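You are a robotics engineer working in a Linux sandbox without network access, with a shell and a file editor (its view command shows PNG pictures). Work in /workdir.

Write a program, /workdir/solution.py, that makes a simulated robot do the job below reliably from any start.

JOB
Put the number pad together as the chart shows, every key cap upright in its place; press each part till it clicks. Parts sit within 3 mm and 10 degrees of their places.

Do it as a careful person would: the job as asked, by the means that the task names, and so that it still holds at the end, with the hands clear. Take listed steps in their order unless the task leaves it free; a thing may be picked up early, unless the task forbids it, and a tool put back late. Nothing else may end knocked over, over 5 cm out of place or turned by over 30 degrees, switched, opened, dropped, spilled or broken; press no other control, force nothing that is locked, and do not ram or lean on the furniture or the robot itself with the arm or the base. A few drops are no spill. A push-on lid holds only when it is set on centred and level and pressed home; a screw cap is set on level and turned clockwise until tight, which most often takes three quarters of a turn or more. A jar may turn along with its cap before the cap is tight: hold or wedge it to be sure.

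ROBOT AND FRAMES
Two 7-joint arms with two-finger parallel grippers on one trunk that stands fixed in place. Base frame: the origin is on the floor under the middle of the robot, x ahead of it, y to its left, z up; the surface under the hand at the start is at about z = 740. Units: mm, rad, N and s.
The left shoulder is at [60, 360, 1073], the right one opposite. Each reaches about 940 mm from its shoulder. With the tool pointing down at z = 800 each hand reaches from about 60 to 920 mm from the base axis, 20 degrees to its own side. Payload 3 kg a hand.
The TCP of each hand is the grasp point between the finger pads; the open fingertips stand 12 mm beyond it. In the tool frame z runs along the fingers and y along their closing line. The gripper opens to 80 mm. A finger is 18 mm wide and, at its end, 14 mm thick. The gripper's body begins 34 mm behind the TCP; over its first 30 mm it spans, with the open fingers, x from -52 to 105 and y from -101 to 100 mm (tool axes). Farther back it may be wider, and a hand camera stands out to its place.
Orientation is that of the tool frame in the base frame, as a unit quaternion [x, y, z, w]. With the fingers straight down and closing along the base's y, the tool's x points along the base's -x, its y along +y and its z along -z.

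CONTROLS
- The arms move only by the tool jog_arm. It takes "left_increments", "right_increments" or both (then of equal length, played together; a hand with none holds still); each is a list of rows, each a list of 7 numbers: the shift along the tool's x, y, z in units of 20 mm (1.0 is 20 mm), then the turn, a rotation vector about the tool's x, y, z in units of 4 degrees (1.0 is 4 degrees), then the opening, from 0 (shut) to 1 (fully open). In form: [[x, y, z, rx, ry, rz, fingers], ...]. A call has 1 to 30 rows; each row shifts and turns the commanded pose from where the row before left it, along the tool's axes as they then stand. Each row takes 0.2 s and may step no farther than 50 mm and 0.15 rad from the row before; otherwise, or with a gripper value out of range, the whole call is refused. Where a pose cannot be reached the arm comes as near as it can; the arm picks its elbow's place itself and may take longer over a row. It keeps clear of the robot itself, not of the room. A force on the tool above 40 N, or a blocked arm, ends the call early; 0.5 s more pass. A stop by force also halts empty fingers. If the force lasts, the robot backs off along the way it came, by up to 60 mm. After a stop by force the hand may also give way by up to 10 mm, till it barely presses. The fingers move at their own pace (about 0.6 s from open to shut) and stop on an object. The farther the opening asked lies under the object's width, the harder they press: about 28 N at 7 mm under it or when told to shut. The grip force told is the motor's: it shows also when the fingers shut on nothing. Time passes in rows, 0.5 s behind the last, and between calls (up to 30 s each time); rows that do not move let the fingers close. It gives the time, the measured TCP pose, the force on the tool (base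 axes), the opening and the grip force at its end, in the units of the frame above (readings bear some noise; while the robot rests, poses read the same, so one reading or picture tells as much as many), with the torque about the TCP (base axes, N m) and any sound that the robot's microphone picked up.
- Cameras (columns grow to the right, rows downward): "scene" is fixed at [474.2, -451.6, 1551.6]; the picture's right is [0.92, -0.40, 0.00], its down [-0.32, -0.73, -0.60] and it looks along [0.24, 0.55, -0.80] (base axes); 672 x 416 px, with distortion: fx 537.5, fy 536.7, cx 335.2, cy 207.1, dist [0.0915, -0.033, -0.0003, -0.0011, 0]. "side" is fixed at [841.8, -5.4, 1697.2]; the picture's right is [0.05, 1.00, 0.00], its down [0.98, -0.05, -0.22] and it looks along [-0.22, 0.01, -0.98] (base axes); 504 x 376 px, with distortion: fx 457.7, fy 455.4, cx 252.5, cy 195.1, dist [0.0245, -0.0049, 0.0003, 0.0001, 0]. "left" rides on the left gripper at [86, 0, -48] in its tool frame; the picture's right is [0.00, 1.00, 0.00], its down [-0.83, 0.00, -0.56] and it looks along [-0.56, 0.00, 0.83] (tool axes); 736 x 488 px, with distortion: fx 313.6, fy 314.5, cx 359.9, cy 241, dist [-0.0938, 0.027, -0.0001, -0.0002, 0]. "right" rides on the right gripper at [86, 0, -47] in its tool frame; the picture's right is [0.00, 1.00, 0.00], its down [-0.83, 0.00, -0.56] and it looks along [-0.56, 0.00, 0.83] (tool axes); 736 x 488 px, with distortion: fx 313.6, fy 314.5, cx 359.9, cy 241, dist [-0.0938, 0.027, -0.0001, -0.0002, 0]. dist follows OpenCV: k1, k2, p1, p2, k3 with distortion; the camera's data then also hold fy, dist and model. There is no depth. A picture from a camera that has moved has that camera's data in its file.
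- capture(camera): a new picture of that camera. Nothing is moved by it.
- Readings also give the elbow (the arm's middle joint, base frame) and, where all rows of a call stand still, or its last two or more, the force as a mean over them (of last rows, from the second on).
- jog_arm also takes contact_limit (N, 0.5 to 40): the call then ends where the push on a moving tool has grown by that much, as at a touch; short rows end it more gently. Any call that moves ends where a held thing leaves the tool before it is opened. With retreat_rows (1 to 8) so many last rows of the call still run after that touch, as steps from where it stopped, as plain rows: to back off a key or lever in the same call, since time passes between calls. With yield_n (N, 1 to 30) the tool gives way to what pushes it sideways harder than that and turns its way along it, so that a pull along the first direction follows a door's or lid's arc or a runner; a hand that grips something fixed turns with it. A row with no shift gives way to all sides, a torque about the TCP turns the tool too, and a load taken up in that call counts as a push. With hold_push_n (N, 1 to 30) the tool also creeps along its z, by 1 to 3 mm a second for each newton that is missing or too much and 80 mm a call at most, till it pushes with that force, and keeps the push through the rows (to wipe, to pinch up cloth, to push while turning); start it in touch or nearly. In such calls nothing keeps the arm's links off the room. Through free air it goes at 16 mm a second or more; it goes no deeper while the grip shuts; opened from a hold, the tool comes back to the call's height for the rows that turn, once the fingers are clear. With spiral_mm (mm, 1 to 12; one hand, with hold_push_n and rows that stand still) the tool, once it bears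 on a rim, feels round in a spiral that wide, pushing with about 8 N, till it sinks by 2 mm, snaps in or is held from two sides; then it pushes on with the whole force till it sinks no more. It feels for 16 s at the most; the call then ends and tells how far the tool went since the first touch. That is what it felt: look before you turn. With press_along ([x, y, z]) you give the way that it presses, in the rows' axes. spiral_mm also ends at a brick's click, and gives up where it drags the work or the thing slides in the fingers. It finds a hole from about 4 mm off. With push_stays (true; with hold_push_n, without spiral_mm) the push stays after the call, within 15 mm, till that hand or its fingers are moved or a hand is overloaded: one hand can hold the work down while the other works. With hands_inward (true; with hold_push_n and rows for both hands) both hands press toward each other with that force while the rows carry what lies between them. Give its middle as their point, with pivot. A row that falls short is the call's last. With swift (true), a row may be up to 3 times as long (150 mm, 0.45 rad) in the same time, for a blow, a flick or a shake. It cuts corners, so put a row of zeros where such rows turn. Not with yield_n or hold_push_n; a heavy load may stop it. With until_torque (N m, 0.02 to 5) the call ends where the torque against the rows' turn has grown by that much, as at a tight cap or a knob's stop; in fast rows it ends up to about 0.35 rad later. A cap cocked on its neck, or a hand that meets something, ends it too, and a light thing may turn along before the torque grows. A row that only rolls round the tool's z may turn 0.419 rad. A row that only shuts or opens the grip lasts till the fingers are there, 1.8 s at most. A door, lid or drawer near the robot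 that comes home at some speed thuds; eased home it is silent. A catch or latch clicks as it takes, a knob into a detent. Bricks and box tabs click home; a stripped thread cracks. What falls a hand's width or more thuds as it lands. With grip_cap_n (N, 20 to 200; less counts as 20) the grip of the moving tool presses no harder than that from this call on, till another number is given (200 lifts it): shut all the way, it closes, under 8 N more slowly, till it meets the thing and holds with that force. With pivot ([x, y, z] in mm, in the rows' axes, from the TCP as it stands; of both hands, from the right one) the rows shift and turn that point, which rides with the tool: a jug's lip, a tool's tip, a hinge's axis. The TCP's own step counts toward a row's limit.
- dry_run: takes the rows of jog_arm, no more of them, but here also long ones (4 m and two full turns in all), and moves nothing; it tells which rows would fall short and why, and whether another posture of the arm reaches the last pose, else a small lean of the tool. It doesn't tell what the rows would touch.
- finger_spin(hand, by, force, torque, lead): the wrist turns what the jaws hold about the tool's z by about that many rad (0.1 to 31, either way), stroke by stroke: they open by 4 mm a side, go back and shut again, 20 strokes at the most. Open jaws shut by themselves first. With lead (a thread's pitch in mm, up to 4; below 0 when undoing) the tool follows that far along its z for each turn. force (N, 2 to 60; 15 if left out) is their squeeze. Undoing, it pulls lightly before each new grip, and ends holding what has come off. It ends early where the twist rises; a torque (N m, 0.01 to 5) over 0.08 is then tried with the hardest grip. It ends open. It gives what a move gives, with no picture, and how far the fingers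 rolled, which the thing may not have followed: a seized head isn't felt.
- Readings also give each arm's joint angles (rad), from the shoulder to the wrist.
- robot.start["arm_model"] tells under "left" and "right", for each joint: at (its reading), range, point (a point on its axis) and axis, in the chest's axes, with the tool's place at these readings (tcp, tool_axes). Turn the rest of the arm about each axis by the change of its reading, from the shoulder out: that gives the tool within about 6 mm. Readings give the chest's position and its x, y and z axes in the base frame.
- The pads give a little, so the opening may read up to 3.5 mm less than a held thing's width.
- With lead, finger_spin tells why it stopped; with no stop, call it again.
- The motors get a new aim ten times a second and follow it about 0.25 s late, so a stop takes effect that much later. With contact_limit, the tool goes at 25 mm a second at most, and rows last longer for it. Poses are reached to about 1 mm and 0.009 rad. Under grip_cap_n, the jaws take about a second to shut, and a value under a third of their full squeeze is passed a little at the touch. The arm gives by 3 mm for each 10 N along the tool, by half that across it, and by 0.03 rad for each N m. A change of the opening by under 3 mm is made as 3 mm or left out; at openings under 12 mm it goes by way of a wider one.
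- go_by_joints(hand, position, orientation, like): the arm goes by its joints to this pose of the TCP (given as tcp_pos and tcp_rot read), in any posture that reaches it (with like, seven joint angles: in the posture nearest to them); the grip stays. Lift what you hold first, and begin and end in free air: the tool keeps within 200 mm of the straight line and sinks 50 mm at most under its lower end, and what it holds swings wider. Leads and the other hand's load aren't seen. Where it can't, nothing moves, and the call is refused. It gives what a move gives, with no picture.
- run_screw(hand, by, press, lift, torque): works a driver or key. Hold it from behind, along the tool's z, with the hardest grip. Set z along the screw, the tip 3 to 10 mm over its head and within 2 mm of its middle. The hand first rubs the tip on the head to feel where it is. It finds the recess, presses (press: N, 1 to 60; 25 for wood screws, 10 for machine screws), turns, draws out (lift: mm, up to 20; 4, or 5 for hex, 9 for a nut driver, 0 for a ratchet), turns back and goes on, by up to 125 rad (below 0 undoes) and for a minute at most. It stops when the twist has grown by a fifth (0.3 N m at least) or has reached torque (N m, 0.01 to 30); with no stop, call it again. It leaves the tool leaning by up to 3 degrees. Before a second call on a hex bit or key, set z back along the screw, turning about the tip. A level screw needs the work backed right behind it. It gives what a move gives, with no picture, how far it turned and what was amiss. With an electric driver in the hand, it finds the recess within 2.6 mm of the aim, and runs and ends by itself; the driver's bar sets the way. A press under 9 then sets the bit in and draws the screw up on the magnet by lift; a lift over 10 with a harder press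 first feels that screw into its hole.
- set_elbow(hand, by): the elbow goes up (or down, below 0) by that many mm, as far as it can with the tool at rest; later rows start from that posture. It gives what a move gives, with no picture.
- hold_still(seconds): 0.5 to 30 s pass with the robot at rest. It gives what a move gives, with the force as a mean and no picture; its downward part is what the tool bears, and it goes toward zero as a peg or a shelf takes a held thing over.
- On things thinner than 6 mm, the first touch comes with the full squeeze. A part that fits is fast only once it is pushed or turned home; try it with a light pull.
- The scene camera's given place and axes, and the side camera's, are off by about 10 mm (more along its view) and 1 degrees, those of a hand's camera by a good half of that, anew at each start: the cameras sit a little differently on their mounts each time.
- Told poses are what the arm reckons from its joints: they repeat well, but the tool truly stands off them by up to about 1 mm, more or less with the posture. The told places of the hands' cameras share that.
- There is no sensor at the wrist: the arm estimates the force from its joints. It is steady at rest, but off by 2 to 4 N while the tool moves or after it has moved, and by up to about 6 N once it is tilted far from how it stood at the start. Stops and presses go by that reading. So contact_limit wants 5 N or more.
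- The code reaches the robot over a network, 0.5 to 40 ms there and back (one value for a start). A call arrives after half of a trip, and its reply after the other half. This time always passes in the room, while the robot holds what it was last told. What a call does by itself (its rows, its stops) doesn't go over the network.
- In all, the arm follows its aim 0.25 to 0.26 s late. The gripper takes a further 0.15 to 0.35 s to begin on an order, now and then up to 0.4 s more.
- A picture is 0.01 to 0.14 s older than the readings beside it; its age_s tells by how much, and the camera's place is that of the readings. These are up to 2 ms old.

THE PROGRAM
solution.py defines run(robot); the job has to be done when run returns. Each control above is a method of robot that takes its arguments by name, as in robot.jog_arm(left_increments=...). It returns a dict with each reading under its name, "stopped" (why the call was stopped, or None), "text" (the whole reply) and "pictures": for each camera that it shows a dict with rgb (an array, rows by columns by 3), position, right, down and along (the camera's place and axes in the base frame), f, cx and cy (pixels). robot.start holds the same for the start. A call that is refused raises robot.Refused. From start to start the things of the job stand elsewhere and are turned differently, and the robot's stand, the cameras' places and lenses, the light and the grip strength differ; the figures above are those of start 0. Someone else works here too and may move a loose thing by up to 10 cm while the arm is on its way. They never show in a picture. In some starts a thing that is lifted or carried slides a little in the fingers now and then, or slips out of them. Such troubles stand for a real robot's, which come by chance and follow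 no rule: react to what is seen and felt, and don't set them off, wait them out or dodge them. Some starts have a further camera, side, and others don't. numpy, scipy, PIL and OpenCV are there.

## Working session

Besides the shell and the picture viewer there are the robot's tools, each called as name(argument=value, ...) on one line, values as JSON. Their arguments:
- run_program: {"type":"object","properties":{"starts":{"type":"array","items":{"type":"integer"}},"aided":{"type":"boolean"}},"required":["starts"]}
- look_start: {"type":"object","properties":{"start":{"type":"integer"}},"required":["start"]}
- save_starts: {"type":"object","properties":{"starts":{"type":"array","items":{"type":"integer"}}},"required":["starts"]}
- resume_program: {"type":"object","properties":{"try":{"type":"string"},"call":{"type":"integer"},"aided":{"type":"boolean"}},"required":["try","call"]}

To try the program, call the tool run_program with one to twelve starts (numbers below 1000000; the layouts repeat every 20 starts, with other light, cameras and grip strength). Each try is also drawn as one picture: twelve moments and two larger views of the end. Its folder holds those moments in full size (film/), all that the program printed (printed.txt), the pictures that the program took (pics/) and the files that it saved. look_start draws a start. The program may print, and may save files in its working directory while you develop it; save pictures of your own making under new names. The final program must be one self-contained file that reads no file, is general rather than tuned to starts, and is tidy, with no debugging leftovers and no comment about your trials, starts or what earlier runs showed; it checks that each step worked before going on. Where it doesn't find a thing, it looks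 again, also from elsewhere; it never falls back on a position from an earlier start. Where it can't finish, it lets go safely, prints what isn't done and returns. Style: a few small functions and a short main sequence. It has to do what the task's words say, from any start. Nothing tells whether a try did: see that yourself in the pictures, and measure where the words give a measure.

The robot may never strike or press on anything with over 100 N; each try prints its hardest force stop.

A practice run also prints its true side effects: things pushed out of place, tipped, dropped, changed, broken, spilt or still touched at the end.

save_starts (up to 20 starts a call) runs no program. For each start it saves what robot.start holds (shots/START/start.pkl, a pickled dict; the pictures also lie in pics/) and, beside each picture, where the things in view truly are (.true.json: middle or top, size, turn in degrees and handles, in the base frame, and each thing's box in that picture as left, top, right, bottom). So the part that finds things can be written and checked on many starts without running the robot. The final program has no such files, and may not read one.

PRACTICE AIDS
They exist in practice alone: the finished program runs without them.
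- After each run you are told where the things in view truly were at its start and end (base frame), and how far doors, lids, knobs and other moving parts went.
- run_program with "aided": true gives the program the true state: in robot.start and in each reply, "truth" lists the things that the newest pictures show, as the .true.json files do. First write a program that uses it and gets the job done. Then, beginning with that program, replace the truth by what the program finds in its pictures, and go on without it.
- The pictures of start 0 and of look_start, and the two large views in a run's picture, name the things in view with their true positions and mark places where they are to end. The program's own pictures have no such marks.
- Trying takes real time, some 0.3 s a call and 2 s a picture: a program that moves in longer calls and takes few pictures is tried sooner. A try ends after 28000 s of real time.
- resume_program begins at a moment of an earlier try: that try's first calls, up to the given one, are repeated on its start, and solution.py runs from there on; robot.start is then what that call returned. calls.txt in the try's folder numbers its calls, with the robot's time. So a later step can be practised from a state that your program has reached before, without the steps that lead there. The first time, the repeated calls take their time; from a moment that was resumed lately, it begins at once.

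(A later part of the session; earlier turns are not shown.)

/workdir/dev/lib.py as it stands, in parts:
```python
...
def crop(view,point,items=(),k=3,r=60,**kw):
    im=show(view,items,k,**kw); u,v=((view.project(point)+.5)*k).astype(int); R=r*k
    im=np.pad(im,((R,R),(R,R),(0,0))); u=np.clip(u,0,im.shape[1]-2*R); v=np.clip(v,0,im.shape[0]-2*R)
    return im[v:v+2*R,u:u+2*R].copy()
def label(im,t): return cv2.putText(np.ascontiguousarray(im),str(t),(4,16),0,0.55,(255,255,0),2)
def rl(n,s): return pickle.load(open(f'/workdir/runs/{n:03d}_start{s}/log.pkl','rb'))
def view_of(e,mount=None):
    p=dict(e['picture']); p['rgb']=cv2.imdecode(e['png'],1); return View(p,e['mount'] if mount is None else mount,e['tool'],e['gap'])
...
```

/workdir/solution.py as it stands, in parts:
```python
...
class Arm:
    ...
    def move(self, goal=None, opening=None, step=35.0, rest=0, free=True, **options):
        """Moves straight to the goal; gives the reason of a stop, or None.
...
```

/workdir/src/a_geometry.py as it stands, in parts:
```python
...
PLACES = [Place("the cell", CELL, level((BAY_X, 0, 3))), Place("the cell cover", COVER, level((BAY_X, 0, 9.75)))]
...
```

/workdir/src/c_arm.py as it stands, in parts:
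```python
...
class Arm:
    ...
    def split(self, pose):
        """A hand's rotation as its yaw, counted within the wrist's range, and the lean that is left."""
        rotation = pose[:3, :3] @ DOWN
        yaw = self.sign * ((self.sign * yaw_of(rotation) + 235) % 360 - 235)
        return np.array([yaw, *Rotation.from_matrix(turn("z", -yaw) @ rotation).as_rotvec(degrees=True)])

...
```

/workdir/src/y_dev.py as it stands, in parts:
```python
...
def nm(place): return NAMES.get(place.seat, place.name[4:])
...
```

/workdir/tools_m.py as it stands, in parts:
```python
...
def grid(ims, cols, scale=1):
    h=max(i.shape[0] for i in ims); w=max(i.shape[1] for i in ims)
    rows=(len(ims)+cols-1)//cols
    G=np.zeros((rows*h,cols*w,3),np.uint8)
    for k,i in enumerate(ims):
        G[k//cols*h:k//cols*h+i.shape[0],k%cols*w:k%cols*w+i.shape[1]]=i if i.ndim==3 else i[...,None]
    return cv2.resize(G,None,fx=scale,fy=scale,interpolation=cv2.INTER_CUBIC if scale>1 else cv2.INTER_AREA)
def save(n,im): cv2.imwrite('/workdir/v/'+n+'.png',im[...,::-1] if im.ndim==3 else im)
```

```bash
cd /workdir && sed -n 170,182p runs/017_start1/trace.txt | cut -c1-400; grep -n -i '17[0-2]\.' runs/017_start1/calls.txt | cut -c1-600 | head; ls runs/017_start1/pics | tail -3; tail -n +1 runs/017_start1/calls.txt | sed -n '135,150p' | cut -c1-400
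```

```text
OK cell cover 169.6 132.1
plan - left price 7.2 hand [-0.6  0.  13.6] [ 5.53  0.   -4.    0.  ] [ 0.  0. -4.  0.] body 30.2
   . r [808.0, 11.9, 822.7] [90. -8. -8.] err [-1.2 -0.2 -2.3] F [0.2, -0.7, -2.6] gap 0.0 0.0 t 170.9 
   . r [804.1, 6.8, 825.6] [89. -8. -8.] err [ 304.1  346.8 -154.4] F [0.4, -0.6, -1.1] gap 0.0 0.0 t 171.6 
   . r [803.7, 6.1, 826.1] [89. -8. -8.] err [ 303.7  346.1 -153.9] F [0.7, 0.3, -1.2] gap 0.0 0.1 t 172.3 
EVENT - TROUBLE the right hand did not get to [ 500. -340.  980.]
plan - left price 7.2 hand [-0.6  0.  13.6] [ 5.53  0.   -4.    0.  ] [ 0.  0. -4.  0.] body 30.2
   . r [803.6, 5.6, 826.3] [88. -7. -8.] err [ 303.6  345.6 -153.7] F [1.6, 0.9, -1.8] gap 0.0 0.0 t 173.6 
   . r [803.8, 5.0, 826.6] [88. -8. -8.] err [ 303.8  345.  -153.4] F [-0.6, 0.1, -0.5] gap 0.0 0.0 t 174.3 
EVENT - TROUBLE the right hand did not get to [ 500. -340.  980.]
plan - left price 7.2 hand [-0.6  0.  13.6] [ 5.53  0.   -4.    0.  ] [ 0.  0. -4.  0.] body 30.2
   . r [803.4, 4.2, 826.9] [88. -7. -8.] err [ 303.4  344.2 -153.1] F [-0.3, 1.2, 0.2] gap 0.0 0.0 t 175.5 
   . r [803.7, 4.0, 827.8] [87. -7. -7.] err [ 303.7  344.  -152.2] F [0.5, 0.6, -0.3] gap 0.0 0.0 t 176.2 
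143:143 170.9 s jog_arm
144:144 171.6 s jog_arm
145:145 172.3 s jog_arm
155_right.png
162_right.json
162_right.png
135 159.3 s jog_arm
136 160.2 s jog_arm
137 160.2 s capture
138 161.7 s jog_arm
139 163.0 s jog_arm
140 165.9 s jog_arm
141 168.7 s jog_arm
142 169.6 s jog_arm
143 170.9 s jog_arm
144 171.6 s jog_arm
145 172.3 s jog_arm
146 173.6 s jog_arm
147 174.3 s jog_arm
148 175.5 s jog_arm
149 176.2 s jog_arm
150 177.4 s jog_arm
```

View /workdir/runs/017_start1/film.png

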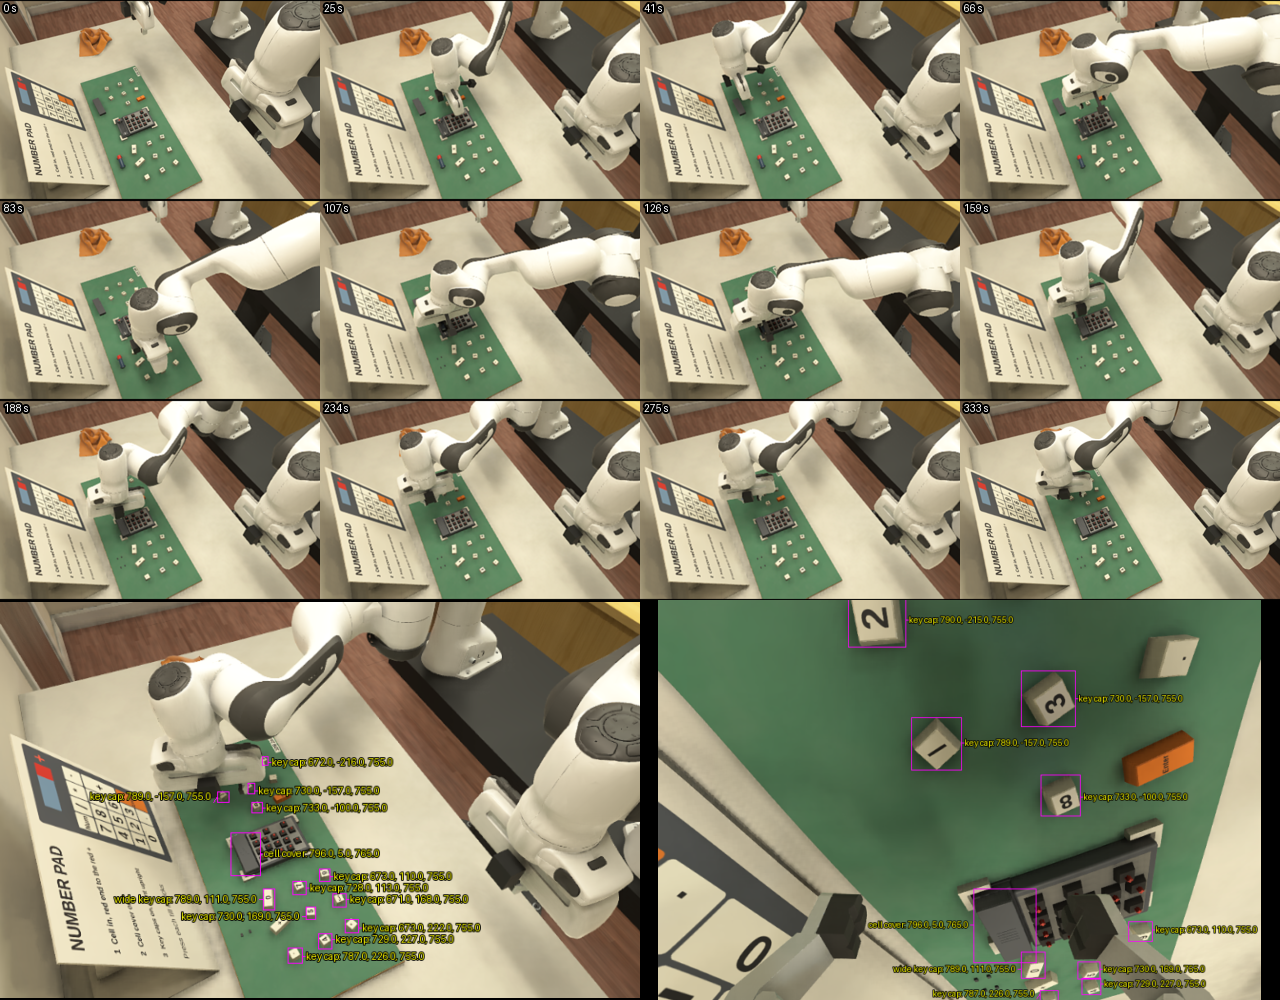

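```bash
cd /workdir && cat src/[a-y]_*.py > solution.py && cat >> solution.py <<'EOF'
def run(robot):
    print(robot.start['text'])
    arm = Arm(robot, 'right'); arm.opening = 0
    rows = arm.rows(arm.pose, arm.rest, 35)
    print(np.round(rows[:2], 2), len(rows))
    print(robot.dry_run(right_increments=[[*map(float, r), 0] for r in rows])['text'])
    arm.move(arm.rest)
    print(arm.reading['text']); print(arm.reading['stopped'])
EOF
```

```text
(no output)
```

resume_program(try="017_start1", call=143)

```text
start 1: the program ran to its end; ended at 172 s after 2 calls; force stops 0; side effects: none; picture: runs/018_start1/film.png
truly, at the start (base frame, mm): penlight cell middle [849.0, 135.0, 757.0], turned -90.0 degrees; cell cover middle [849.0, -135.0, 755.0], turned -86.0 degrees; key cap middle [672.0, 168.0, 755.0], turned -92.0 degrees; key cap middle [789.0, -157.0, 755.0], turned -68.0 degrees; key cap middle [674.0, 222.0, 755.0], turned -68.0 degrees; key cap middle [787.0, 226.0, 755.0], turned -85.0 degrees; key cap middle [728.0, 113.0, 755.0], turned -89.0 degrees; key cap middle [734.0, -100.0, 755.0], turned 6.0 degrees; key cap middle [673.0, 110.0, 755.0], turned -101.0 degrees; key cap middle [729.0, 227.0, 755.0], turned -82.0 degrees; key cap middle [730.0, 169.0, 755.0], turned -112.0 degrees; key cap middle [729.0, -216.0, 755.0], turned -10.0 degrees; key cap middle [673.0, -216.0, 755.0], turned -75.0 degrees; key cap middle [790.0, -215.0, 755.0], turned -108.0 degrees; key cap middle [731.0, -157.0, 755.0], turned -74.0 degrees; wide key cap middle [790.0, 111.0, 755.0], turned -109.0 degrees
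truly, at the end (base frame, mm): penlight cell middle [796.0, 5.0, 760.0], turned -89.0 degrees; cell cover middle [796.0, 5.0, 765.0], turned -90.0 degrees; key cap middle [671.0, 168.0, 755.0], turned -92.0 degrees; key cap middle [789.0, -157.0, 755.0], turned -68.0 degrees; key cap middle [673.0, 222.0, 755.0], turned -69.0 degrees; key cap middle [787.0, 226.0, 755.0], turned -85.0 degrees; key cap middle [728.0, 113.0, 755.0], turned -89.0 degrees; key cap middle [733.0, -100.0, 755.0], turned 6.0 degrees; key cap middle [673.0, 110.0, 755.0], turned -101.0 degrees; key cap middle [729.0, 227.0, 755.0], turned -82.0 degrees; key cap middle [730.0, 169.0, 755.0], turned -112.0 degrees; key cap middle [728.0, -216.0, 755.0], turned -10.0 degrees; key cap middle [672.0, -216.0, 755.0], turned -75.0 degrees; key cap middle [790.0, -215.0, 755.0], turned -108.0 degrees; key cap middle [730.0, -157.0, 755.0], turned -74.0 degrees; wide key cap middle [789.0, 111.0, 755.0], turned -109.0 degrees
time_s: 170.9
left_tcp_pos: [499.0, 337.9, 981.4]
left_tcp_rot: [-0.002, 1.0, 0.003, 0.001]
left_force: [0.0, 0.8, -1.7]
left_wrist_torque: [-0.13, -0.24, 0.01]
left_finger_gap: 0.0
left_finger_force: 28.1
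left_joint angles: [0.035, -0.195, 0.016, 2.543, -0.003, 0.791, 0.058]
left_elbow: [80.0, 357.9, 1398.9]
right_tcp_pos: [808.2, 11.7, 822.5]
right_tcp_rot: [-0.702, 0.706, 0.0, 0.097]
right_force: [0.2, -0.7, -2.6]
right_wrist_torque: [0.18, -0.15, -0.18]
right_finger_gap: 0.0
right_finger_force: 0.0
right_joint angles: [0.414, 1.545, 0.257, 0.218, -0.195, 1.201, -1.112]
right_elbow: [343.1, -213.1, 1002.1]
right joints allow a turn about the tool's z of: [3.142, -2.443]
chest position: [0.1, -0.0, 1072.8]
chest axes: [[1.0, 0.0, -0.0001], [0.0, 1.0, 0.0], [0.0001, 0.0, 1.0]]
[[ 1.09  0.93 -0.82  0.07  0.33  1.47]
 [ 1.19  0.81 -0.79  0.05  0.32  1.47]] 15
right hand would fall short: row 1, 2, 3, 4, 5, 6, 7, 8, 9, 10, 11, 13 (row 1: joint 4 at its end (1 is at the shoulder); short by 26.0 mm and 0.087 rad; another posture of the arm reaches the last pose)
time_s: 171.6
left_tcp_pos: [498.9, 337.9, 981.5]
left_tcp_rot: [-0.002, 1.0, 0.003, 0.001]
left_force: [0.5, 0.9, -1.7]
left_wrist_torque: [-0.16, -0.19, 0.05]
left_finger_gap: 0.0
left_finger_force: 28.3
left_joint angles: [0.035, -0.195, 0.016, 2.543, -0.003, 0.791, 0.058]
left_elbow: [80.0, 357.9, 1398.9]
right_tcp_pos: [804.2, 7.1, 825.6]
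right_tcp_rot: [-0.691, 0.716, -0.001, 0.098]
right_force: [0.4, -0.6, -1.1]
right_wrist_torque: [0.12, -0.12, -0.21]
right_finger_gap: 0.0
right_finger_force: 0.1
right_joint angles: [0.426, 1.606, 0.335, 0.099, -0.278, 1.255, -1.093]
right_elbow: [334.1, -205.9, 984.0]
right hand out of reach, approached as far as the arm can: row 1 (row 1: joint 4 at its end (1 is at the shoulder); short by 26.0 mm and 0.087 rad)
right joints allow a turn about the tool's z of: [3.142, -2.443]
chest position: [-0.1, -0.0, 1072.8]
chest axes: [[1.0, 0.0, 0.0001], [0.0, 1.0, 0.0], [-0.0001, 0.0, 1.0]]
None
```

```bash
cd /workdir && for s in 4 5 6; do echo "=== $s"; grep -n -B12 'EVENT.*slipped' runs/017_start$s/trace.txt | grep -v '# picture' | sed 's/err \[[^]]*\]//; s/the force on the tool changed.*//' | cut -c1-230 ; done | head -120
```

```text
=== 4
96-   . l [847.1, 135.4, 767.5] [-90.   9.   0.]  F [-1.7, -0.8, 1.6] gap 21.8 0.0 t 102.3 
97-   . l [847.1, 135.1, 767.4] [-90.   9.   0.] err  F [-1.8, -0.9, 1.2] gap 13.0 17.1 t 104.4 
98-   . l [847.1, 135.1, 767.4] [-90.   9.   0.] err  F [-1.9, -1.0, 1.2] gap 13.0 16.6 t 105.3 
100-grip [-0.24 -0.66  0.   -0.    0.  ] 0.54 gap 13.0
101-   . l [847.2, 135.3, 810.7] [-90.   9.  -0.]  F [-2.2, 2.6, 1.9] gap 7.9 0.1 t 106.5 stopped in row 2 (left hand): the held thing left the tool; the commanded pose is now the measured one
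102-   . l [794.7, 5.0, 832.8] [-90.   9.   0.]  F [1.7, 1.5, -0.6] gap 0.0 0.0 t 108.2 
103-   . l [794.9, 5.3, 832.9] [-90.   9.   0.] err  F [1.7, 1.5, -0.7] gap 0.0 0.1 t 109.1 
105-hover [ 0.48  0.73  0.   -0.    0.  ] 0.35 gap 0.0
106-   . l [794.9, 5.3, 832.9] [-90.   9.   0.] err  F [1.7, 1.5, -0.6] gap 6.0 0.0 t 111.3 
107-   . l [794.9, 5.3, 832.9] [-90.   9.   0.]  F [1.7, 1.5, -0.7] gap 6.0 0.1 t 112.0 
108:EVENT cell TROUBLE it slipped out of the fingers
--
280-   stem * [-1.84  0.81] 0.52
281-   stem - [-2.21  0.58] 1.0
282-pad shift [-1.79  0.68]
283-   . l [767.7, -23.2, 801.7] [ 0. -0. -4.]  F [-2.0, 0.4, 1.5] gap 16.3 17.1 t 290.2 
284-   . l [766.7, -23.5, 793.5] [ 0.  0. -4.]  F [-1.7, 2.5, 1.1] gap 16.3 17.6 t 291.9 
285-   . l [766.5, -23.5, 792.7] [-0.  0. -4.]  F [-2.0, 1.3, 0.9] gap 16.3 17.3 t 293.3 
286-   . l [768.1, -22.1, 793.7] [ 0. -0. -4.]  F [-2.0, 1.7, 0.2] gap 0.0 15.5 t 294.8 stopped in row 4 (left hand): the held thing left the tool; the commanded pose is now the measured one heard: snap
287-   . l [767.3, -23.2, 793.7] [-0.  0. -4.]  F [-1.6, 3.2, 2.5] gap 0.0 16.0 t 296.3 
288-   . l [767.4, -23.1, 793.6] [ 0. -0. -4.]  F [-2.0, 3.3, 7.6] gap 0.0 15.6 t 297.8 
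289-   . l [767.4, -23.1, 793.6] [ 0. -0. -4.] err  F [-2.0, 3.3, 7.6] gap 0.0 15.5 t 298.8 
291-low [-1.05 -0.34  0.    0.    0.  ] 0.29 gap 0.0
292:EVENT - low check it slipped out of the fingers
--
409-   stem / [ 0.33 -0.26] 1.0
410-   stem 8 [0.12 0.02] 0.52
411-pad shift [ 0.07 -0.13]
412-   . r [767.6, 13.9, 800.3] [90. -0. -4.]  F [-1.7, 0.1, 0.2] gap 16.3 17.8 t 402.6 
413-   . r [768.2, 14.2, 794.3] [90.  0. -4.]  F [-1.8, 0.5, 0.0] gap 16.3 17.2 t 404.4 
414-   . r [768.7, 12.8, 793.7] [90.  0. -4.]  F [-1.7, -0.4, -0.9] gap 16.3 17.9 t 405.7 
415-   . r [767.9, 14.1, 791.1] [90. -0. -4.]  F [-1.3, -0.7, -1.3] gap 16.3 17.7 t 407.0 
416-   . r [767.8, 13.2, 791.3] [90.  0. -4.]  F [-1.0, -0.5, -1.2] gap 16.3 17.6 t 408.4 
417-   . r [768.6, 14.8, 794.1] [90. -0. -4.]  F [-3.1, 0.1, 2.8] gap 13.8 15.4 t 410.4 
418-   . r [768.6, 14.8, 794.1] [90. -0. -4.] err  F [-2.8, 0.2, 2.9] gap 13.8 15.3 t 411.3 
420-low [ 0.37 -2.42 -0.   -0.    0.  ] 0.7 gap 13.8
421:EVENT / low check it slipped out of the fingers
--
977-   . r [727.9, -216.7, 763.9] [80.  0.  0.] err  F [-1.1, -0.5, -0.5] gap 16.6 18.5 t 924.7 
978-   . r [727.9, -216.6, 763.9] [80.  0.  0.] err  F [-1.0, -0.5, -0.4] gap 16.6 18.3 t 925.6 
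980-grip [-0.32  0.01  0.   -0.    0.  ] 1.0 gap 16.6
981-   . r [727.7, -216.1, 808.1] [80.  0.  0.]  F [-0.6, -1.0, -0.7] gap 10.7 0.1 t 926.6 
982-   . r [728.4, -213.7, 808.2] [79.  0.  0.]  F [-0.6, -1.2, -1.8] gap 0.0 8.9 t 927.1 stopped in row 1 (right hand): the held thing left the tool; the commanded pose is now the measured one
983-   . r [729.6, -4.5, 830.1] [-0.  0.  0.]  F [-0.8, -1.6, -1.0] gap 0.0 8.6 t 930.2 
984-   . r [729.8, -4.8, 830.2] [0. 0. 0.] err  F [-0.8, -1.5, -0.9] gap 0.0 9.4 t 931.1 
986-hover [ 0. -0.  0.  0.  0.] 0.0 gap 0.0
987-   . r [729.8, -4.8, 830.2] [0. 0. 0.] err  F [-0.6, -1.6, -0.8] gap 6.0 0.0 t 932.7 
988-   . r [729.8, -4.8, 830.2] [0. 0. 0.]  F [-0.7, -1.5, -0.8] gap 6.0 0.0 t 933.5 
989:EVENT 6 TROUBLE it slipped out of the fingers
=== 5
452-   . l [727.2, 227.5, 762.7] [ 8. -0.  0.]  F [1.6, 1.4, 0.7] gap 23.9 0.0 t 423.0 
453-   . l [727.2, 227.5, 762.9] [ 8. -0.  0.] err  F [1.3, 1.1, 0.8] gap 16.6 19.3 t 424.9 
454-   . l [727.2, 227.5, 762.9] [ 8. -0.  0.] err  F [1.4, 1.1, 0.7] gap 16.6 18.7 t 425.8 
456-grip [-0.24  0.02  0.   -0.    0.  ] 0.67 gap 16.6
457-   . l [727.0, 227.3, 807.7] [ 8. -0.  0.]  F [2.2, 2.1, -0.4] gap 16.6 18.8 t 426.8 
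458-   . l [727.6, 34.7, 827.8] [-0. -0.  0.]  F [1.1, 1.4, -1.0] gap 0.0 0.0 t 428.8 stopped in row 7 (left hand): the held thing left the tool; the commanded pose is now the measured one
459-   . l [727.6, 34.5, 828.1] [-0. -0.  0.] err  F [1.1, 1.7, -0.5] gap 0.0 0.1 t 429.7 
461-hover [ 0.  0.  0. -0.  0.] 0.0 gap 0.0
462-   . l [727.6, 34.5, 828.1] [-0. -0.  0.] err  F [1.1, 1.8, -0.5] gap 5.9 0.0 t 431.3 
463-   . l [727.6, 34.5, 828.1] [-0. -0.  0.]  F [1.1, 1.8, -0.5] gap 5.9 0.1 t 432.0 
464:EVENT 4 TROUBLE it slipped out of the fingers
--
950-   . r [791.0, -213.9, 763.7] [72.  0.  0.]  F [1.1, -1.0, 3.6] gap 23.9 0.0 t 884.4 
951-   . r [791.0, -213.9, 763.8] [72.  0.  0.] err  F [1.1, -0.9, 3.5] gap 16.6 18.8 t 886.3 
952-   . r [791.0, -213.9, 763.8] [72.  0.  0.] err  F [1.0, -0.9, 3.5] gap 16.6 19.2 t 887.2 
954-grip [-0.02 -0.67  0.   -0.    0.  ] 1.0 gap 16.6
955-   . r [791.0, -214.2, 808.6] [72. -0.  0.]  F [1.0, 0.5, 0.7] gap 10.6 0.1 t 888.3 stopped in row 2 (right hand): the held thing left the tool; the commanded pose is now the measured one
956-   . r [710.7, 16.9, 829.5] [90. -0.  0.]  F [0.9, 0.4, 0.6] gap 0.0 12.4 t 890.6 
957-   . r [710.9, 16.3, 829.9] [90. -0. -0.] err  F [0.7, 1.1, 1.0] gap 0.0 12.1 t 891.5 
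959-hover [0.   0.06 0.   0.   0.  ] 0.13 gap 0.0
960-   . r [710.9, 16.3, 829.9] [90. -0. -0.] err  F [0.7, 1.0, 0.9] gap 5.9 0.0 t 893.3 
961-   . r [710.9, 16.2, 829.9] [90. -0. -0.]  F [0.6, 1.2, 1.0] gap 5.9 0.1 t 894.0 
962:EVENT 2 TROUBLE it slipped out of the fingers
--
970-   . r [790.1, -214.1, 763.6] [72.  0.  0.]  F [0.1, -0.1, 3.6] gap 23.9 0.0 t 902.0 
971-   . r [790.1, -213.7, 764.6] [72.  0.  0.] err  F [0.5, -0.4, 5.0] gap 16.6 19.0 t 904.0 
972-   . r [790.1, -213.7, 764.6] [72.  0.  0.] err  F [0.7, 0.0, 4.6] gap 16.4 18.6 t 904.9 
974-grip [-0.02 -0.29  0.   -0.    0.  ] 1.0 gap 16.4
975-   . r [790.0, -214.1, 809.4] [72.  0.  0.]  F [-0.1, -1.0, -0.4] gap 9.5 0.0 t 906.0 stopped in row 2 (right hand): the held thing left the tool; the commanded pose is now the measured one
976-   . r [710.2, 16.6, 830.7] [90.  0.  0.]  F [-1.1, 0.2, 1.7] gap 0.0 11.8 t 908.1 
977-   . r [710.6, 16.1, 831.0] [90.  0.  0.] err  F [-1.0, 0.2, 2.2] gap 0.0 11.5 t 909.0 
979-hover [-0.29 -0.56 -0.    0.    0.  ] 0.12 gap 0.0
980-   . r [710.6, 16.1, 831.0] [90.  0.  0.] err  F [-0.9, 0.2, 2.2] gap 5.9 0.0 t 910.6 
981-   . r [710.6, 16.1, 831.0] [90.  0.  0.]  F [-1.0, 0.2, 2.2] gap 5.9 0.0 t 911.3 
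982:EVENT 2 TROUBLE it slipped out of the fingers
=== 6
96-   . l [847.9, 135.8, 767.3] [-90.   9.   0.]  F [0.9, -1.4, -1.1] gap 21.0 0.0 t 101.2 
97-   . l [847.7, 135.9, 767.3] [-90.   9.  -0.] err  F [0.6, -0.8, -1.8] gap 13.0 18.7 t 103.3 
98-   . l [847.7, 135.9, 767.3] [-90.   9.  -0.] err  F [0.5, -0.8, -1.8] gap 13.0 18.0 t 104.3 
100-grip [ 0.23 -1.08  0.   -0.    0.  ] 0.6 gap 13.0
101-   . l [847.7, 135.9, 811.2] [-90.   9.  -0.]  F [-1.1, -1.6, -1.5] gap 13.0 18.4 t 105.4 
102-   . l [796.2, 5.8, 833.9] [-89.   9.   0.]  F [-0.6, -0.1, -2.1] gap 0.2 0.0 t 107.2 stopped in row 6 (left hand): the held thing left the tool; the commanded pose is now the measured one
103-   . l [796.3, 5.9, 834.0] [-89.   9.   0.] err  F [-0.8, -0.3, -2.1] gap 0.0 0.0 t 108.1 
105-hover [-0.4  -0.53 -0.    0.    0.  ] 0.2 gap 0.0
106-   . l [796.3, 5.9, 834.0] [-89.   9.   0.] err  F [-0.9, -0.3, -2.1] gap 6.0 0.1 t 109.7 
107-   . l [796.3, 5.9, 834.0] [-89.   9.   0.]  F [-0.8, -0.3, -2.1] gap 6.0 0.1 t 110.4 
108:EVENT cell TROUBLE it slipped out of the fingers
--
1134-   . r [789.1, -215.5, 764.1] [72. -0. -0.] err  F [0.8, -0.2, 3.7] gap 16.5 17.6 t 1021.5 
1135-   . r [789.1, -215.5, 764.1] [72. -0. -0.] err  F [-0.3, -0.5, 4.5] gap 16.5 18.2 t 1022.4 
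1137-grip [-0.01 -0.    0.    0.    0.  ] 1.0 gap 16.5
1138-   . r [788.0, -216.0, 807.1] [72.  0. -0.]  F [0.0, 0.3, 0.2] gap 16.5 17.9 t 1023.4 
1139-   . r [724.7, -23.6, 826.9] [87. -0. -0.]  F [1.4, 0.9, 2.0] gap 1.8 0.0 t 1025.3 stopped in row 6 (right hand): the held thing left the tool; the commanded pose is now the measured one
1140-   . r [711.4, 14.8, 830.6] [90. -0. -0.]  F [1.0, -0.6, 1.6] gap 0.0 12.6 t 1026.4 
1141-   . r [711.4, 14.8, 830.6] [90. -0. -0.] err  F [1.1, -0.6, 1.5] gap 0.0 13.5 t 1027.3 
1143-hover [-0.   -0.33  0.    0.    0.  ] 0.47 gap 0.0
1144-   . r [711.4, 14.8, 830.6] [90. -0. -0.] err  F [1.1, -0.6, 1.6] gap 6.0 0.1 t 1028.9 
1145-   . r [711.4, 14.8, 830.6] [90. -0. -0.]  F [1.1, -0.6, 1.6] gap 6.0 0.0 t 1029.6 
1146:EVENT 2 TROUBLE it slipped out of the fingers
```

```bash
cd /workdir && f() { sed -n "$2" runs/017_start$1/trace.txt | sed 's/the force on the tool changed.*line, as far.*/FORCE/; s/; the commanded pose is now the measured one//' | cut -c1-200; }; grep 'fit' runs/017_start4/trace.txt; f 4 262,305p; echo; f 4 395,432p
```

```text
free fit right [ 1.22  2.   -1.22] [0.32 0.3  0.21] [730.02   4.81 750.83] 0.15312458031794382
felt fit right [ 1.3   1.52 -0.74] [0.29 0.27 0.24] [730.01   4.85 750.2 ] -0.02665849288852655 0.1552938129659412
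free fit left [-2.73 -3.19 -1.68] [-0.25  0.33  0.05] [729.55   4.37 749.92] 0.14404725139115448
felt fit left [-2.72 -3.12 -1.75] [-0.25  0.33  0.05] [729.56   4.37 750.  ] 0.15377810191078822 0.14411196633171006
   . r [809.8, 15.4, 820.6] [92. -8. -8.] err [-0.2  3.3 -4.5] F [-1.6, 0.8, -2.0] gap 0.0 11.6 t 269.1 
   . r [500.2, -340.4, 980.3] [ 0.  0. -0.] err [ 0.2 -0.4  0.3] F [-2.0, 0.0, -1.6] gap 0.0 12.2 t 272.8 
   . l [785.1, 226.3, 809.2] [ 5.  0. -4.] err [-0.9  1.6 -0.4] F [1.4, -1.5, 0.2] gap 23.8 0.1 t 276.5 
   . l [785.2, 226.3, 809.4] [ 5.  0. -4.] err  F [1.4, -1.5, 0.3] gap 23.8 0.0 t 277.4 
   # picture 56 over -
seen [785.87 225.15 750.     5.21   0.  ] 1.0 0.030076644065835198
   . l [784.6, 225.1, 779.6] [ 5.  0. -4.] err [-0.7  0.  -1. ] F [-0.7, 1.9, -0.6] gap 23.8 0.0 t 278.9 
   . l [786.0, 224.7, 767.8] [ 5.  0. -4.] err [ 0.7 -0.4  0.2] F [-0.6, 2.2, 0.2] gap 23.8 0.1 t 280.2 
   . l [785.8, 225.1, 764.3] [ 5.  0. -4.] err [0.5 0.  0.7] F [0.2, 1.4, 0.1] gap 23.8 0.0 t 281.3 
   . l [786.1, 225.5, 764.6] [ 6.  0. -4.] err  F [0.2, -1.0, 1.6] gap 16.3 18.0 t 283.5 
   . l [786.1, 225.6, 764.6] [ 6.  0. -4.] err  F [-1.1, -0.8, 2.5] gap 16.3 17.2 t 284.4 
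   # picture 57 grip
grip [-0.73 -0.19  0.    0.    0.  ] 0.86 gap 16.3
   . l [785.0, 225.8, 808.7] [ 6.  0. -4.] err [-0.3  0.7 -0.1] F [-1.5, -0.3, -0.9] gap 16.3 16.8 t 285.4 
   . l [767.9, -23.7, 831.7] [-0. -0. -4.] err [-0.8  0.2  1.1] F [-0.9, 1.9, -0.4] gap 16.3 17.8 t 287.7 
   . l [768.0, -23.6, 831.8] [-0. -0. -4.] err  F [-1.3, 1.2, -0.6] gap 16.3 17.2 t 288.6 
   # picture 58 hover
hover [-0.    0.06  0.   -0.    0.  ] 1.0 gap 16.3
   stem * [-1.84  0.81] 0.52
   stem - [-2.21  0.58] 1.0
pad shift [-1.79  0.68]
   . l [767.7, -23.2, 801.7] [ 0. -0. -4.] err [0.8 0.1 0.9] F [-2.0, 0.4, 1.5] gap 16.3 17.1 t 290.2 
   . l [766.7, -23.5, 793.5] [ 0.  0. -4.] err [-0.2 -0.2 -0.3] F [-1.7, 2.5, 1.1] gap 16.3 17.6 t 291.9 
   . l [766.5, -23.5, 792.7] [-0.  0. -4.] err [-0.4 -0.2 -0.2] F [-2.0, 1.3, 0.9] gap 16.3 17.3 t 293.3 
   . l [768.1, -22.1, 793.7] [ 0. -0. -4.] err [1.2 1.2 1.7] F [-2.0, 1.7, 0.2] gap 0.0 15.5 t 294.8 stopped in row 4 (left hand): the held thing left the tool heard: snap
   . l [767.3, -23.2, 793.7] [-0.  0. -4.] err [0.4 0.1 2.5] F [-1.6, 3.2, 2.5] gap 0.0 16.0 t 296.3 
   . l [767.4, -23.1, 793.6] [ 0. -0. -4.] err [0.5 0.2 3.3] F [-2.0, 3.3, 7.6] gap 0.0 15.6 t 297.8 
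   . l [767.4, -23.1, 793.6] [ 0. -0. -4.] err  F [-2.0, 3.3, 7.6] gap 0.0 15.5 t 298.8 
   # picture 59 low
low [-1.05 -0.34  0.    0.    0.  ] 0.29 gap 0.0
EVENT - low check it slipped out of the fingers
   . l [767.2, -23.3, 793.7] [ 0. -0. -4.] err [ 0.3 -0.  10.9] F [-2.0, 2.0, 0.6] gap 0.0 16.0 t 300.1 stopped in row 4 (left hand): FORCE
down [ 0.16 -0.11  6.91  0.19  0.45]
   . l [767.2, -23.3, 793.7] [ 0. -0. -4.] err  F [-1.3, 1.9, -0.1] gap 6.0 0.0 t 301.6 
   . l [767.5, -23.1, 807.4] [ 0. -0. -4.] err [ 0.3  0.2 -0.7] F [0.1, 0.9, -0.4] gap 6.0 0.0 t 302.5 
   . l [766.2, -24.4, 831.5] [ 0.  0. -4.] err [-0.7 -1.1  0.9] F [-0.6, 0.4, -0.9] gap 6.0 0.0 t 303.4 
   . l [766.1, -24.3, 831.2] [ 0.  0. -4.] err  F [-0.6, 0.3, -1.0] gap 6.0 0.0 t 304.4 
   # picture 60 landed
landed [-1.78 -1.07  0.   -0.    0.  ] 0.9 clicks 1
OK - 272.8 304.4
plan Num left price 2.9 hand [ 0.  0. 13.] [-2.28  0.    0.    0.  ] [0. 0. 0. 0.] body 14.0
   . l [671.7, 168.3, 808.7] [-3.  0.  0.] err [ 0.3  1.1 -0.3] F [0.3, 0.6, 0.6] gap 24.0 0.1 t 307.1 
   . l [671.9, 167.8, 808.6] [-3.  0.  0.] err  F [0.3, 0.6, 0.5] gap 24.0 0.0 t 308.1 
   # picture 61 over Num

   # picture 71 over /
seen [ 789.15 -157.7   750.2    21.78    0.  ] 1.0 0.015740993843073283
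   . r [789.4, -157.9, 780.9] [112.  -0.  -4.] err [0.  0.4 0.1] F [-1.7, 0.5, -0.9] gap 24.0 0.0 t 392.2 
   . r [789.3, -158.4, 767.6] [112.  -0.  -4.] err [-0.1 -0.1 -0.2] F [-1.2, 0.0, -1.5] gap 24.0 0.1 t 393.5 
   . r [789.9, -157.6, 764.3] [112.   0.  -4.] err [0.5 0.7 0.5] F [-2.2, 0.9, -1.1] gap 24.0 0.0 t 394.4 
   . r [789.7, -158.1, 764.7] [112.   0.  -4.] err  F [-2.2, 0.5, 1.1] gap 16.3 17.4 t 396.5 
   . r [789.7, -158.1, 764.7] [112.   0.  -4.] err  F [-2.0, 0.7, 1.1] gap 16.3 17.4 t 397.5 
   # picture 72 grip
grip [-0.01  0.03  0.    0.    0.  ] 0.96 gap 16.3
   . r [789.2, -157.7, 809.5] [112.   0.  -4.] err [-0.2  0.6  0.6] F [-0.5, -0.5, -2.1] gap 16.3 17.5 t 398.5 
   . r [768.3, 13.4, 830.9] [90. -0. -4.] err [ 0.2 -0.3  0.2] F [-1.1, 0.1, 0.9] gap 16.3 17.5 t 400.3 
   . r [769.0, 13.2, 830.7] [90. -0. -4.] err  F [-1.1, 1.1, 0.6] gap 16.3 17.5 t 401.3 
   # picture 73 hover
hover [-0.02  0.03  0.    0.    0.  ] 1.0 gap 16.3
   stem / [ 0.33 -0.26] 1.0
   stem 8 [0.12 0.02] 0.52
pad shift [ 0.07 -0.13]
   . r [767.6, 13.9, 800.3] [90. -0. -4.] err [-0.6  0.3 -0.6] F [-1.7, 0.1, 0.2] gap 16.3 17.8 t 402.6 
   . r [768.2, 14.2, 794.3] [90.  0. -4.] err [-0.   0.6  0.4] F [-1.8, 0.5, 0.0] gap 16.3 17.2 t 404.4 
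   . r [768.7, 12.8, 793.7] [90.  0. -4.] err [ 0.5 -0.8  0.7] F [-1.7, -0.4, -0.9] gap 16.3 17.9 t 405.7 
   . r [767.9, 14.1, 791.1] [90. -0. -4.] err [-0.3  0.5 -1. ] F [-1.3, -0.7, -1.3] gap 16.3 17.7 t 407.0 
   . r [767.8, 13.2, 791.3] [90.  0. -4.] err [-0.4 -0.4  0. ] F [-1.0, -0.5, -1.2] gap 16.3 17.6 t 408.4 
   . r [768.6, 14.8, 794.1] [90. -0. -4.] err [0.4 1.2 3.7] F [-3.1, 0.1, 2.8] gap 13.8 15.4 t 410.4 
   . r [768.6, 14.8, 794.1] [90. -0. -4.] err  F [-2.8, 0.2, 2.9] gap 13.8 15.3 t 411.3 
   # picture 74 low
low [ 0.37 -2.42 -0.   -0.    0.  ] 0.7 gap 13.8
EVENT / low check it slipped out of the fingers
   . r [768.6, 15.0, 792.2] [90. -0. -4.] err [0.4 1.4 9.3] F [-1.1, 0.0, -0.4] gap 14.4 17.2 t 413.3 stopped in row 7 (right hand): FORCE
down [ 0.45  1.41  5.3  -0.3   0.26]
   . r [768.3, 14.1, 792.0] [90. -0. -4.] err  F [-2.1, 1.1, -0.6] gap 20.4 0.0 t 415.0 
   . r [768.4, 14.0, 807.3] [90. -0. -4.] err [-0.2 -1.  -1. ] F [-2.3, -1.2, -1.7] gap 20.4 0.1 t 415.9 
   . r [768.6, 13.4, 830.9] [90.  0. -4.] err [ 0.4 -0.2  0.2] F [-1.3, 1.4, -0.4] gap 20.4 0.1 t 416.9 
   . r [768.6, 13.4, 830.8] [90.  0. -4.] err  F [-1.2, 1.4, -0.5] gap 20.4 0.1 t 417.8 
   # picture 75 landed
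landed [ 0.19 -1.34  0.    0.    0.  ] 0.75 clicks 0
   . r [779.6, 21.1, 816.4] [90. -8. -8.] err [-0.7 -0.1  1. ] F [-1.6, 0.7, -1.4] gap 0.0 1.7 t 419.4 
   . r [781.3, 21.2, 805.9] [90. -8. -8.] err [ 1.  -0.  -0.5] F [-1.4, 0.6, -0.7] gap 0.0 1.6 t 420.7 
   . r [781.5, 21.8, 795.8] [90. -8. -8.] err [ 1.2  0.6 20.4] F [-3.6, -0.4, 0.9] gap 0.0 1.4 t 423.8 stopped in row 13 (right hand): FORCE
```

```bash
cd /workdir && for s in 3 4 5 6 7; do echo "== $s"; awk '/^plan/{n=$2" "$3} /^grip/{g=$2$3" "$4} /^hover/{h=$0} /^low/{print n, "|", h, "|", $0}' runs/017_start$s/trace.txt | sed 's/  */ /g; s/ -\?0\. -\?0\. -\?0\. \]/]/g; s/hover //; s/low //' | awk '{print}' | python3 -c "
import sys,re
for l in sys.stdin:
    n,h,lo=l.split('|')
    f=lambda s:[float(x) for x in re.findall(r'-?\d+\.?\d*',s)]
    h,lo=f(h),f(lo)
    if max(abs(h[0]),abs(h[1]),abs(lo[0]),abs(lo[1]))>0.35 or abs(h[-1]-lo[-1])>0.15: print(l.strip())
"; done
```

```text
== 3
/ right | [-0.01 -0.06] 1.0 gap 16.5 | [ 0.01 2.73] 0.62 gap 16.5
1 right | [ 0.11 0.01] 0.86 gap 16.5 | [ 1.94 0.2] 0.59 gap 16.5
5 left | [ 0.02 -0.04] 0.88 gap 16.5 | [ 0.01 0.37] 0.31 gap 16.5
8 right | [-0.28 0.] 0.67 gap 16.5 | [-0.37 0.] 0.81 gap 16.5
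== 4
- left | [-0. 0.06] 1.0 gap 16.3 | [-1.05 -0.34] 0.29 gap 0.0
/ right | [-0.02 0.03] 1.0 gap 16.3 | [ 0.37 -2.42] 0.7 gap 13.8
Ent right | [-0.02 -0.1] 1.0 gap 35.7 | [-0.02 -0.1] 0.96 gap 35.5
== 5
cell left | [-0.04 0.6] 0.55 gap 13.0 | [-0.07 -0.01] 0.41 gap 13.0
/ right | [-0.02 0.06] 0.85 gap 16.4 | [-0. 0.52] 0.65 gap 16.4
1 right | [-0.01 -0.01] 1.0 gap 16.4 | [0.18 0.8] 0.46 gap 16.4
+ left | [-0.05 -0.08] 0.68 gap 16.7 | [ 0.74 0.08] 0.63 gap 16.7
== 6
/ right | [-0.02 0.07] 1.0 gap 16.5 | [-0. 0.37] 0.46 gap 16.5
. right | [-0.01 0.06] 0.92 gap 16.5 | [ 0. -0.11] 0.64 gap 16.0
3 right | [-0.05 0.01] 0.93 gap 16.5 | [ 1.54 -0.01] 0.52 gap 16.5
+ left | [-0.09 -0.11] 0.42 gap 16.5 | [ 0.46 0.01] 1.0 gap 16.5
8 right | [-0.09 0.01] 0.96 gap 16.5 | [-1.85 -0.13] 0.66 gap 16.2
== 7
cell left | [-0.13 0.43] 0.58 gap 12.9 | [ 0.05 0.15] 0.3 gap 12.9
```

```bash
cd /workdir/dev && cat > t1.py <<'EOF'
from lib import *
ims=[]
for s,names in ((3,('/','1')),(4,('/',)),(6,('3','5','+','8'))):
    L=rl(17,s)
    for n in names:
        pl=[p for p in PLACES if nm(p)==n][0]
        for e in L:
            if e.get('place')==n:
                v=view_of(e); ims.append(label(crop(v,e['expected'][:3,3]+[0,0,5],[(pl.solid,e['expected'])],k=2,r=70,tint=False),f"{s} {n} {e['tag']}"))
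save(grid(ims[:12],4),'a'); save(grid(ims[12:],4),'b')
EOF
python t1.py; cat ../tools_m.py | head -40
```

```text
import pickle, numpy as np, cv2, json
def load(s): return pickle.load(open(f'/workdir/shots/{s}/start.pkl','rb'))
def grid(ims, cols, scale=1):
    h=max(i.shape[0] for i in ims); w=max(i.shape[1] for i in ims)
    rows=(len(ims)+cols-1)//cols
    G=np.zeros((rows*h,cols*w,3),np.uint8)
    for k,i in enumerate(ims):
        G[k//cols*h:k//cols*h+i.shape[0],k%cols*w:k%cols*w+i.shape[1]]=i if i.ndim==3 else i[...,None]
    return cv2.resize(G,None,fx=scale,fy=scale,interpolation=cv2.INTER_CUBIC if scale>1 else cv2.INTER_AREA)
def save(n,im): cv2.imwrite('/workdir/v/'+n+'.png',im[...,::-1] if im.ndim==3 else im)Traceback (most recent call last):
  File "/workdir/dev/t1.py", line 10, in <module>
    save(grid(ims[:12],4),'a'); save(grid(ims[12:],4),'b')
    ~~~~^^^^^^^^^^^^^^^^^^^^^^
  File "/workdir/tools_m.py", line 10, in save
    def save(n,im): cv2.imwrite('/workdir/v/'+n+'.png',im[...,::-1] if im.ndim==3 else im)
                                ~~~~~~~~~~~~~^~
numpy._core._exceptions._UFuncNoLoopError: ufunc 'add' did not contain a loop with signature matching types (dtype('<U11'), dtype('uint8')) -> None
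```

```bash
cd /workdir/dev && sed -i "s/save(grid(ims\[:12\],4),'a'); save(grid(ims\[12:\],4),'b')/save('a',grid(ims[:12],4)); save('b',grid(ims[12:],4))/" t1.py && python t1.py
```

```text
(no output)
```

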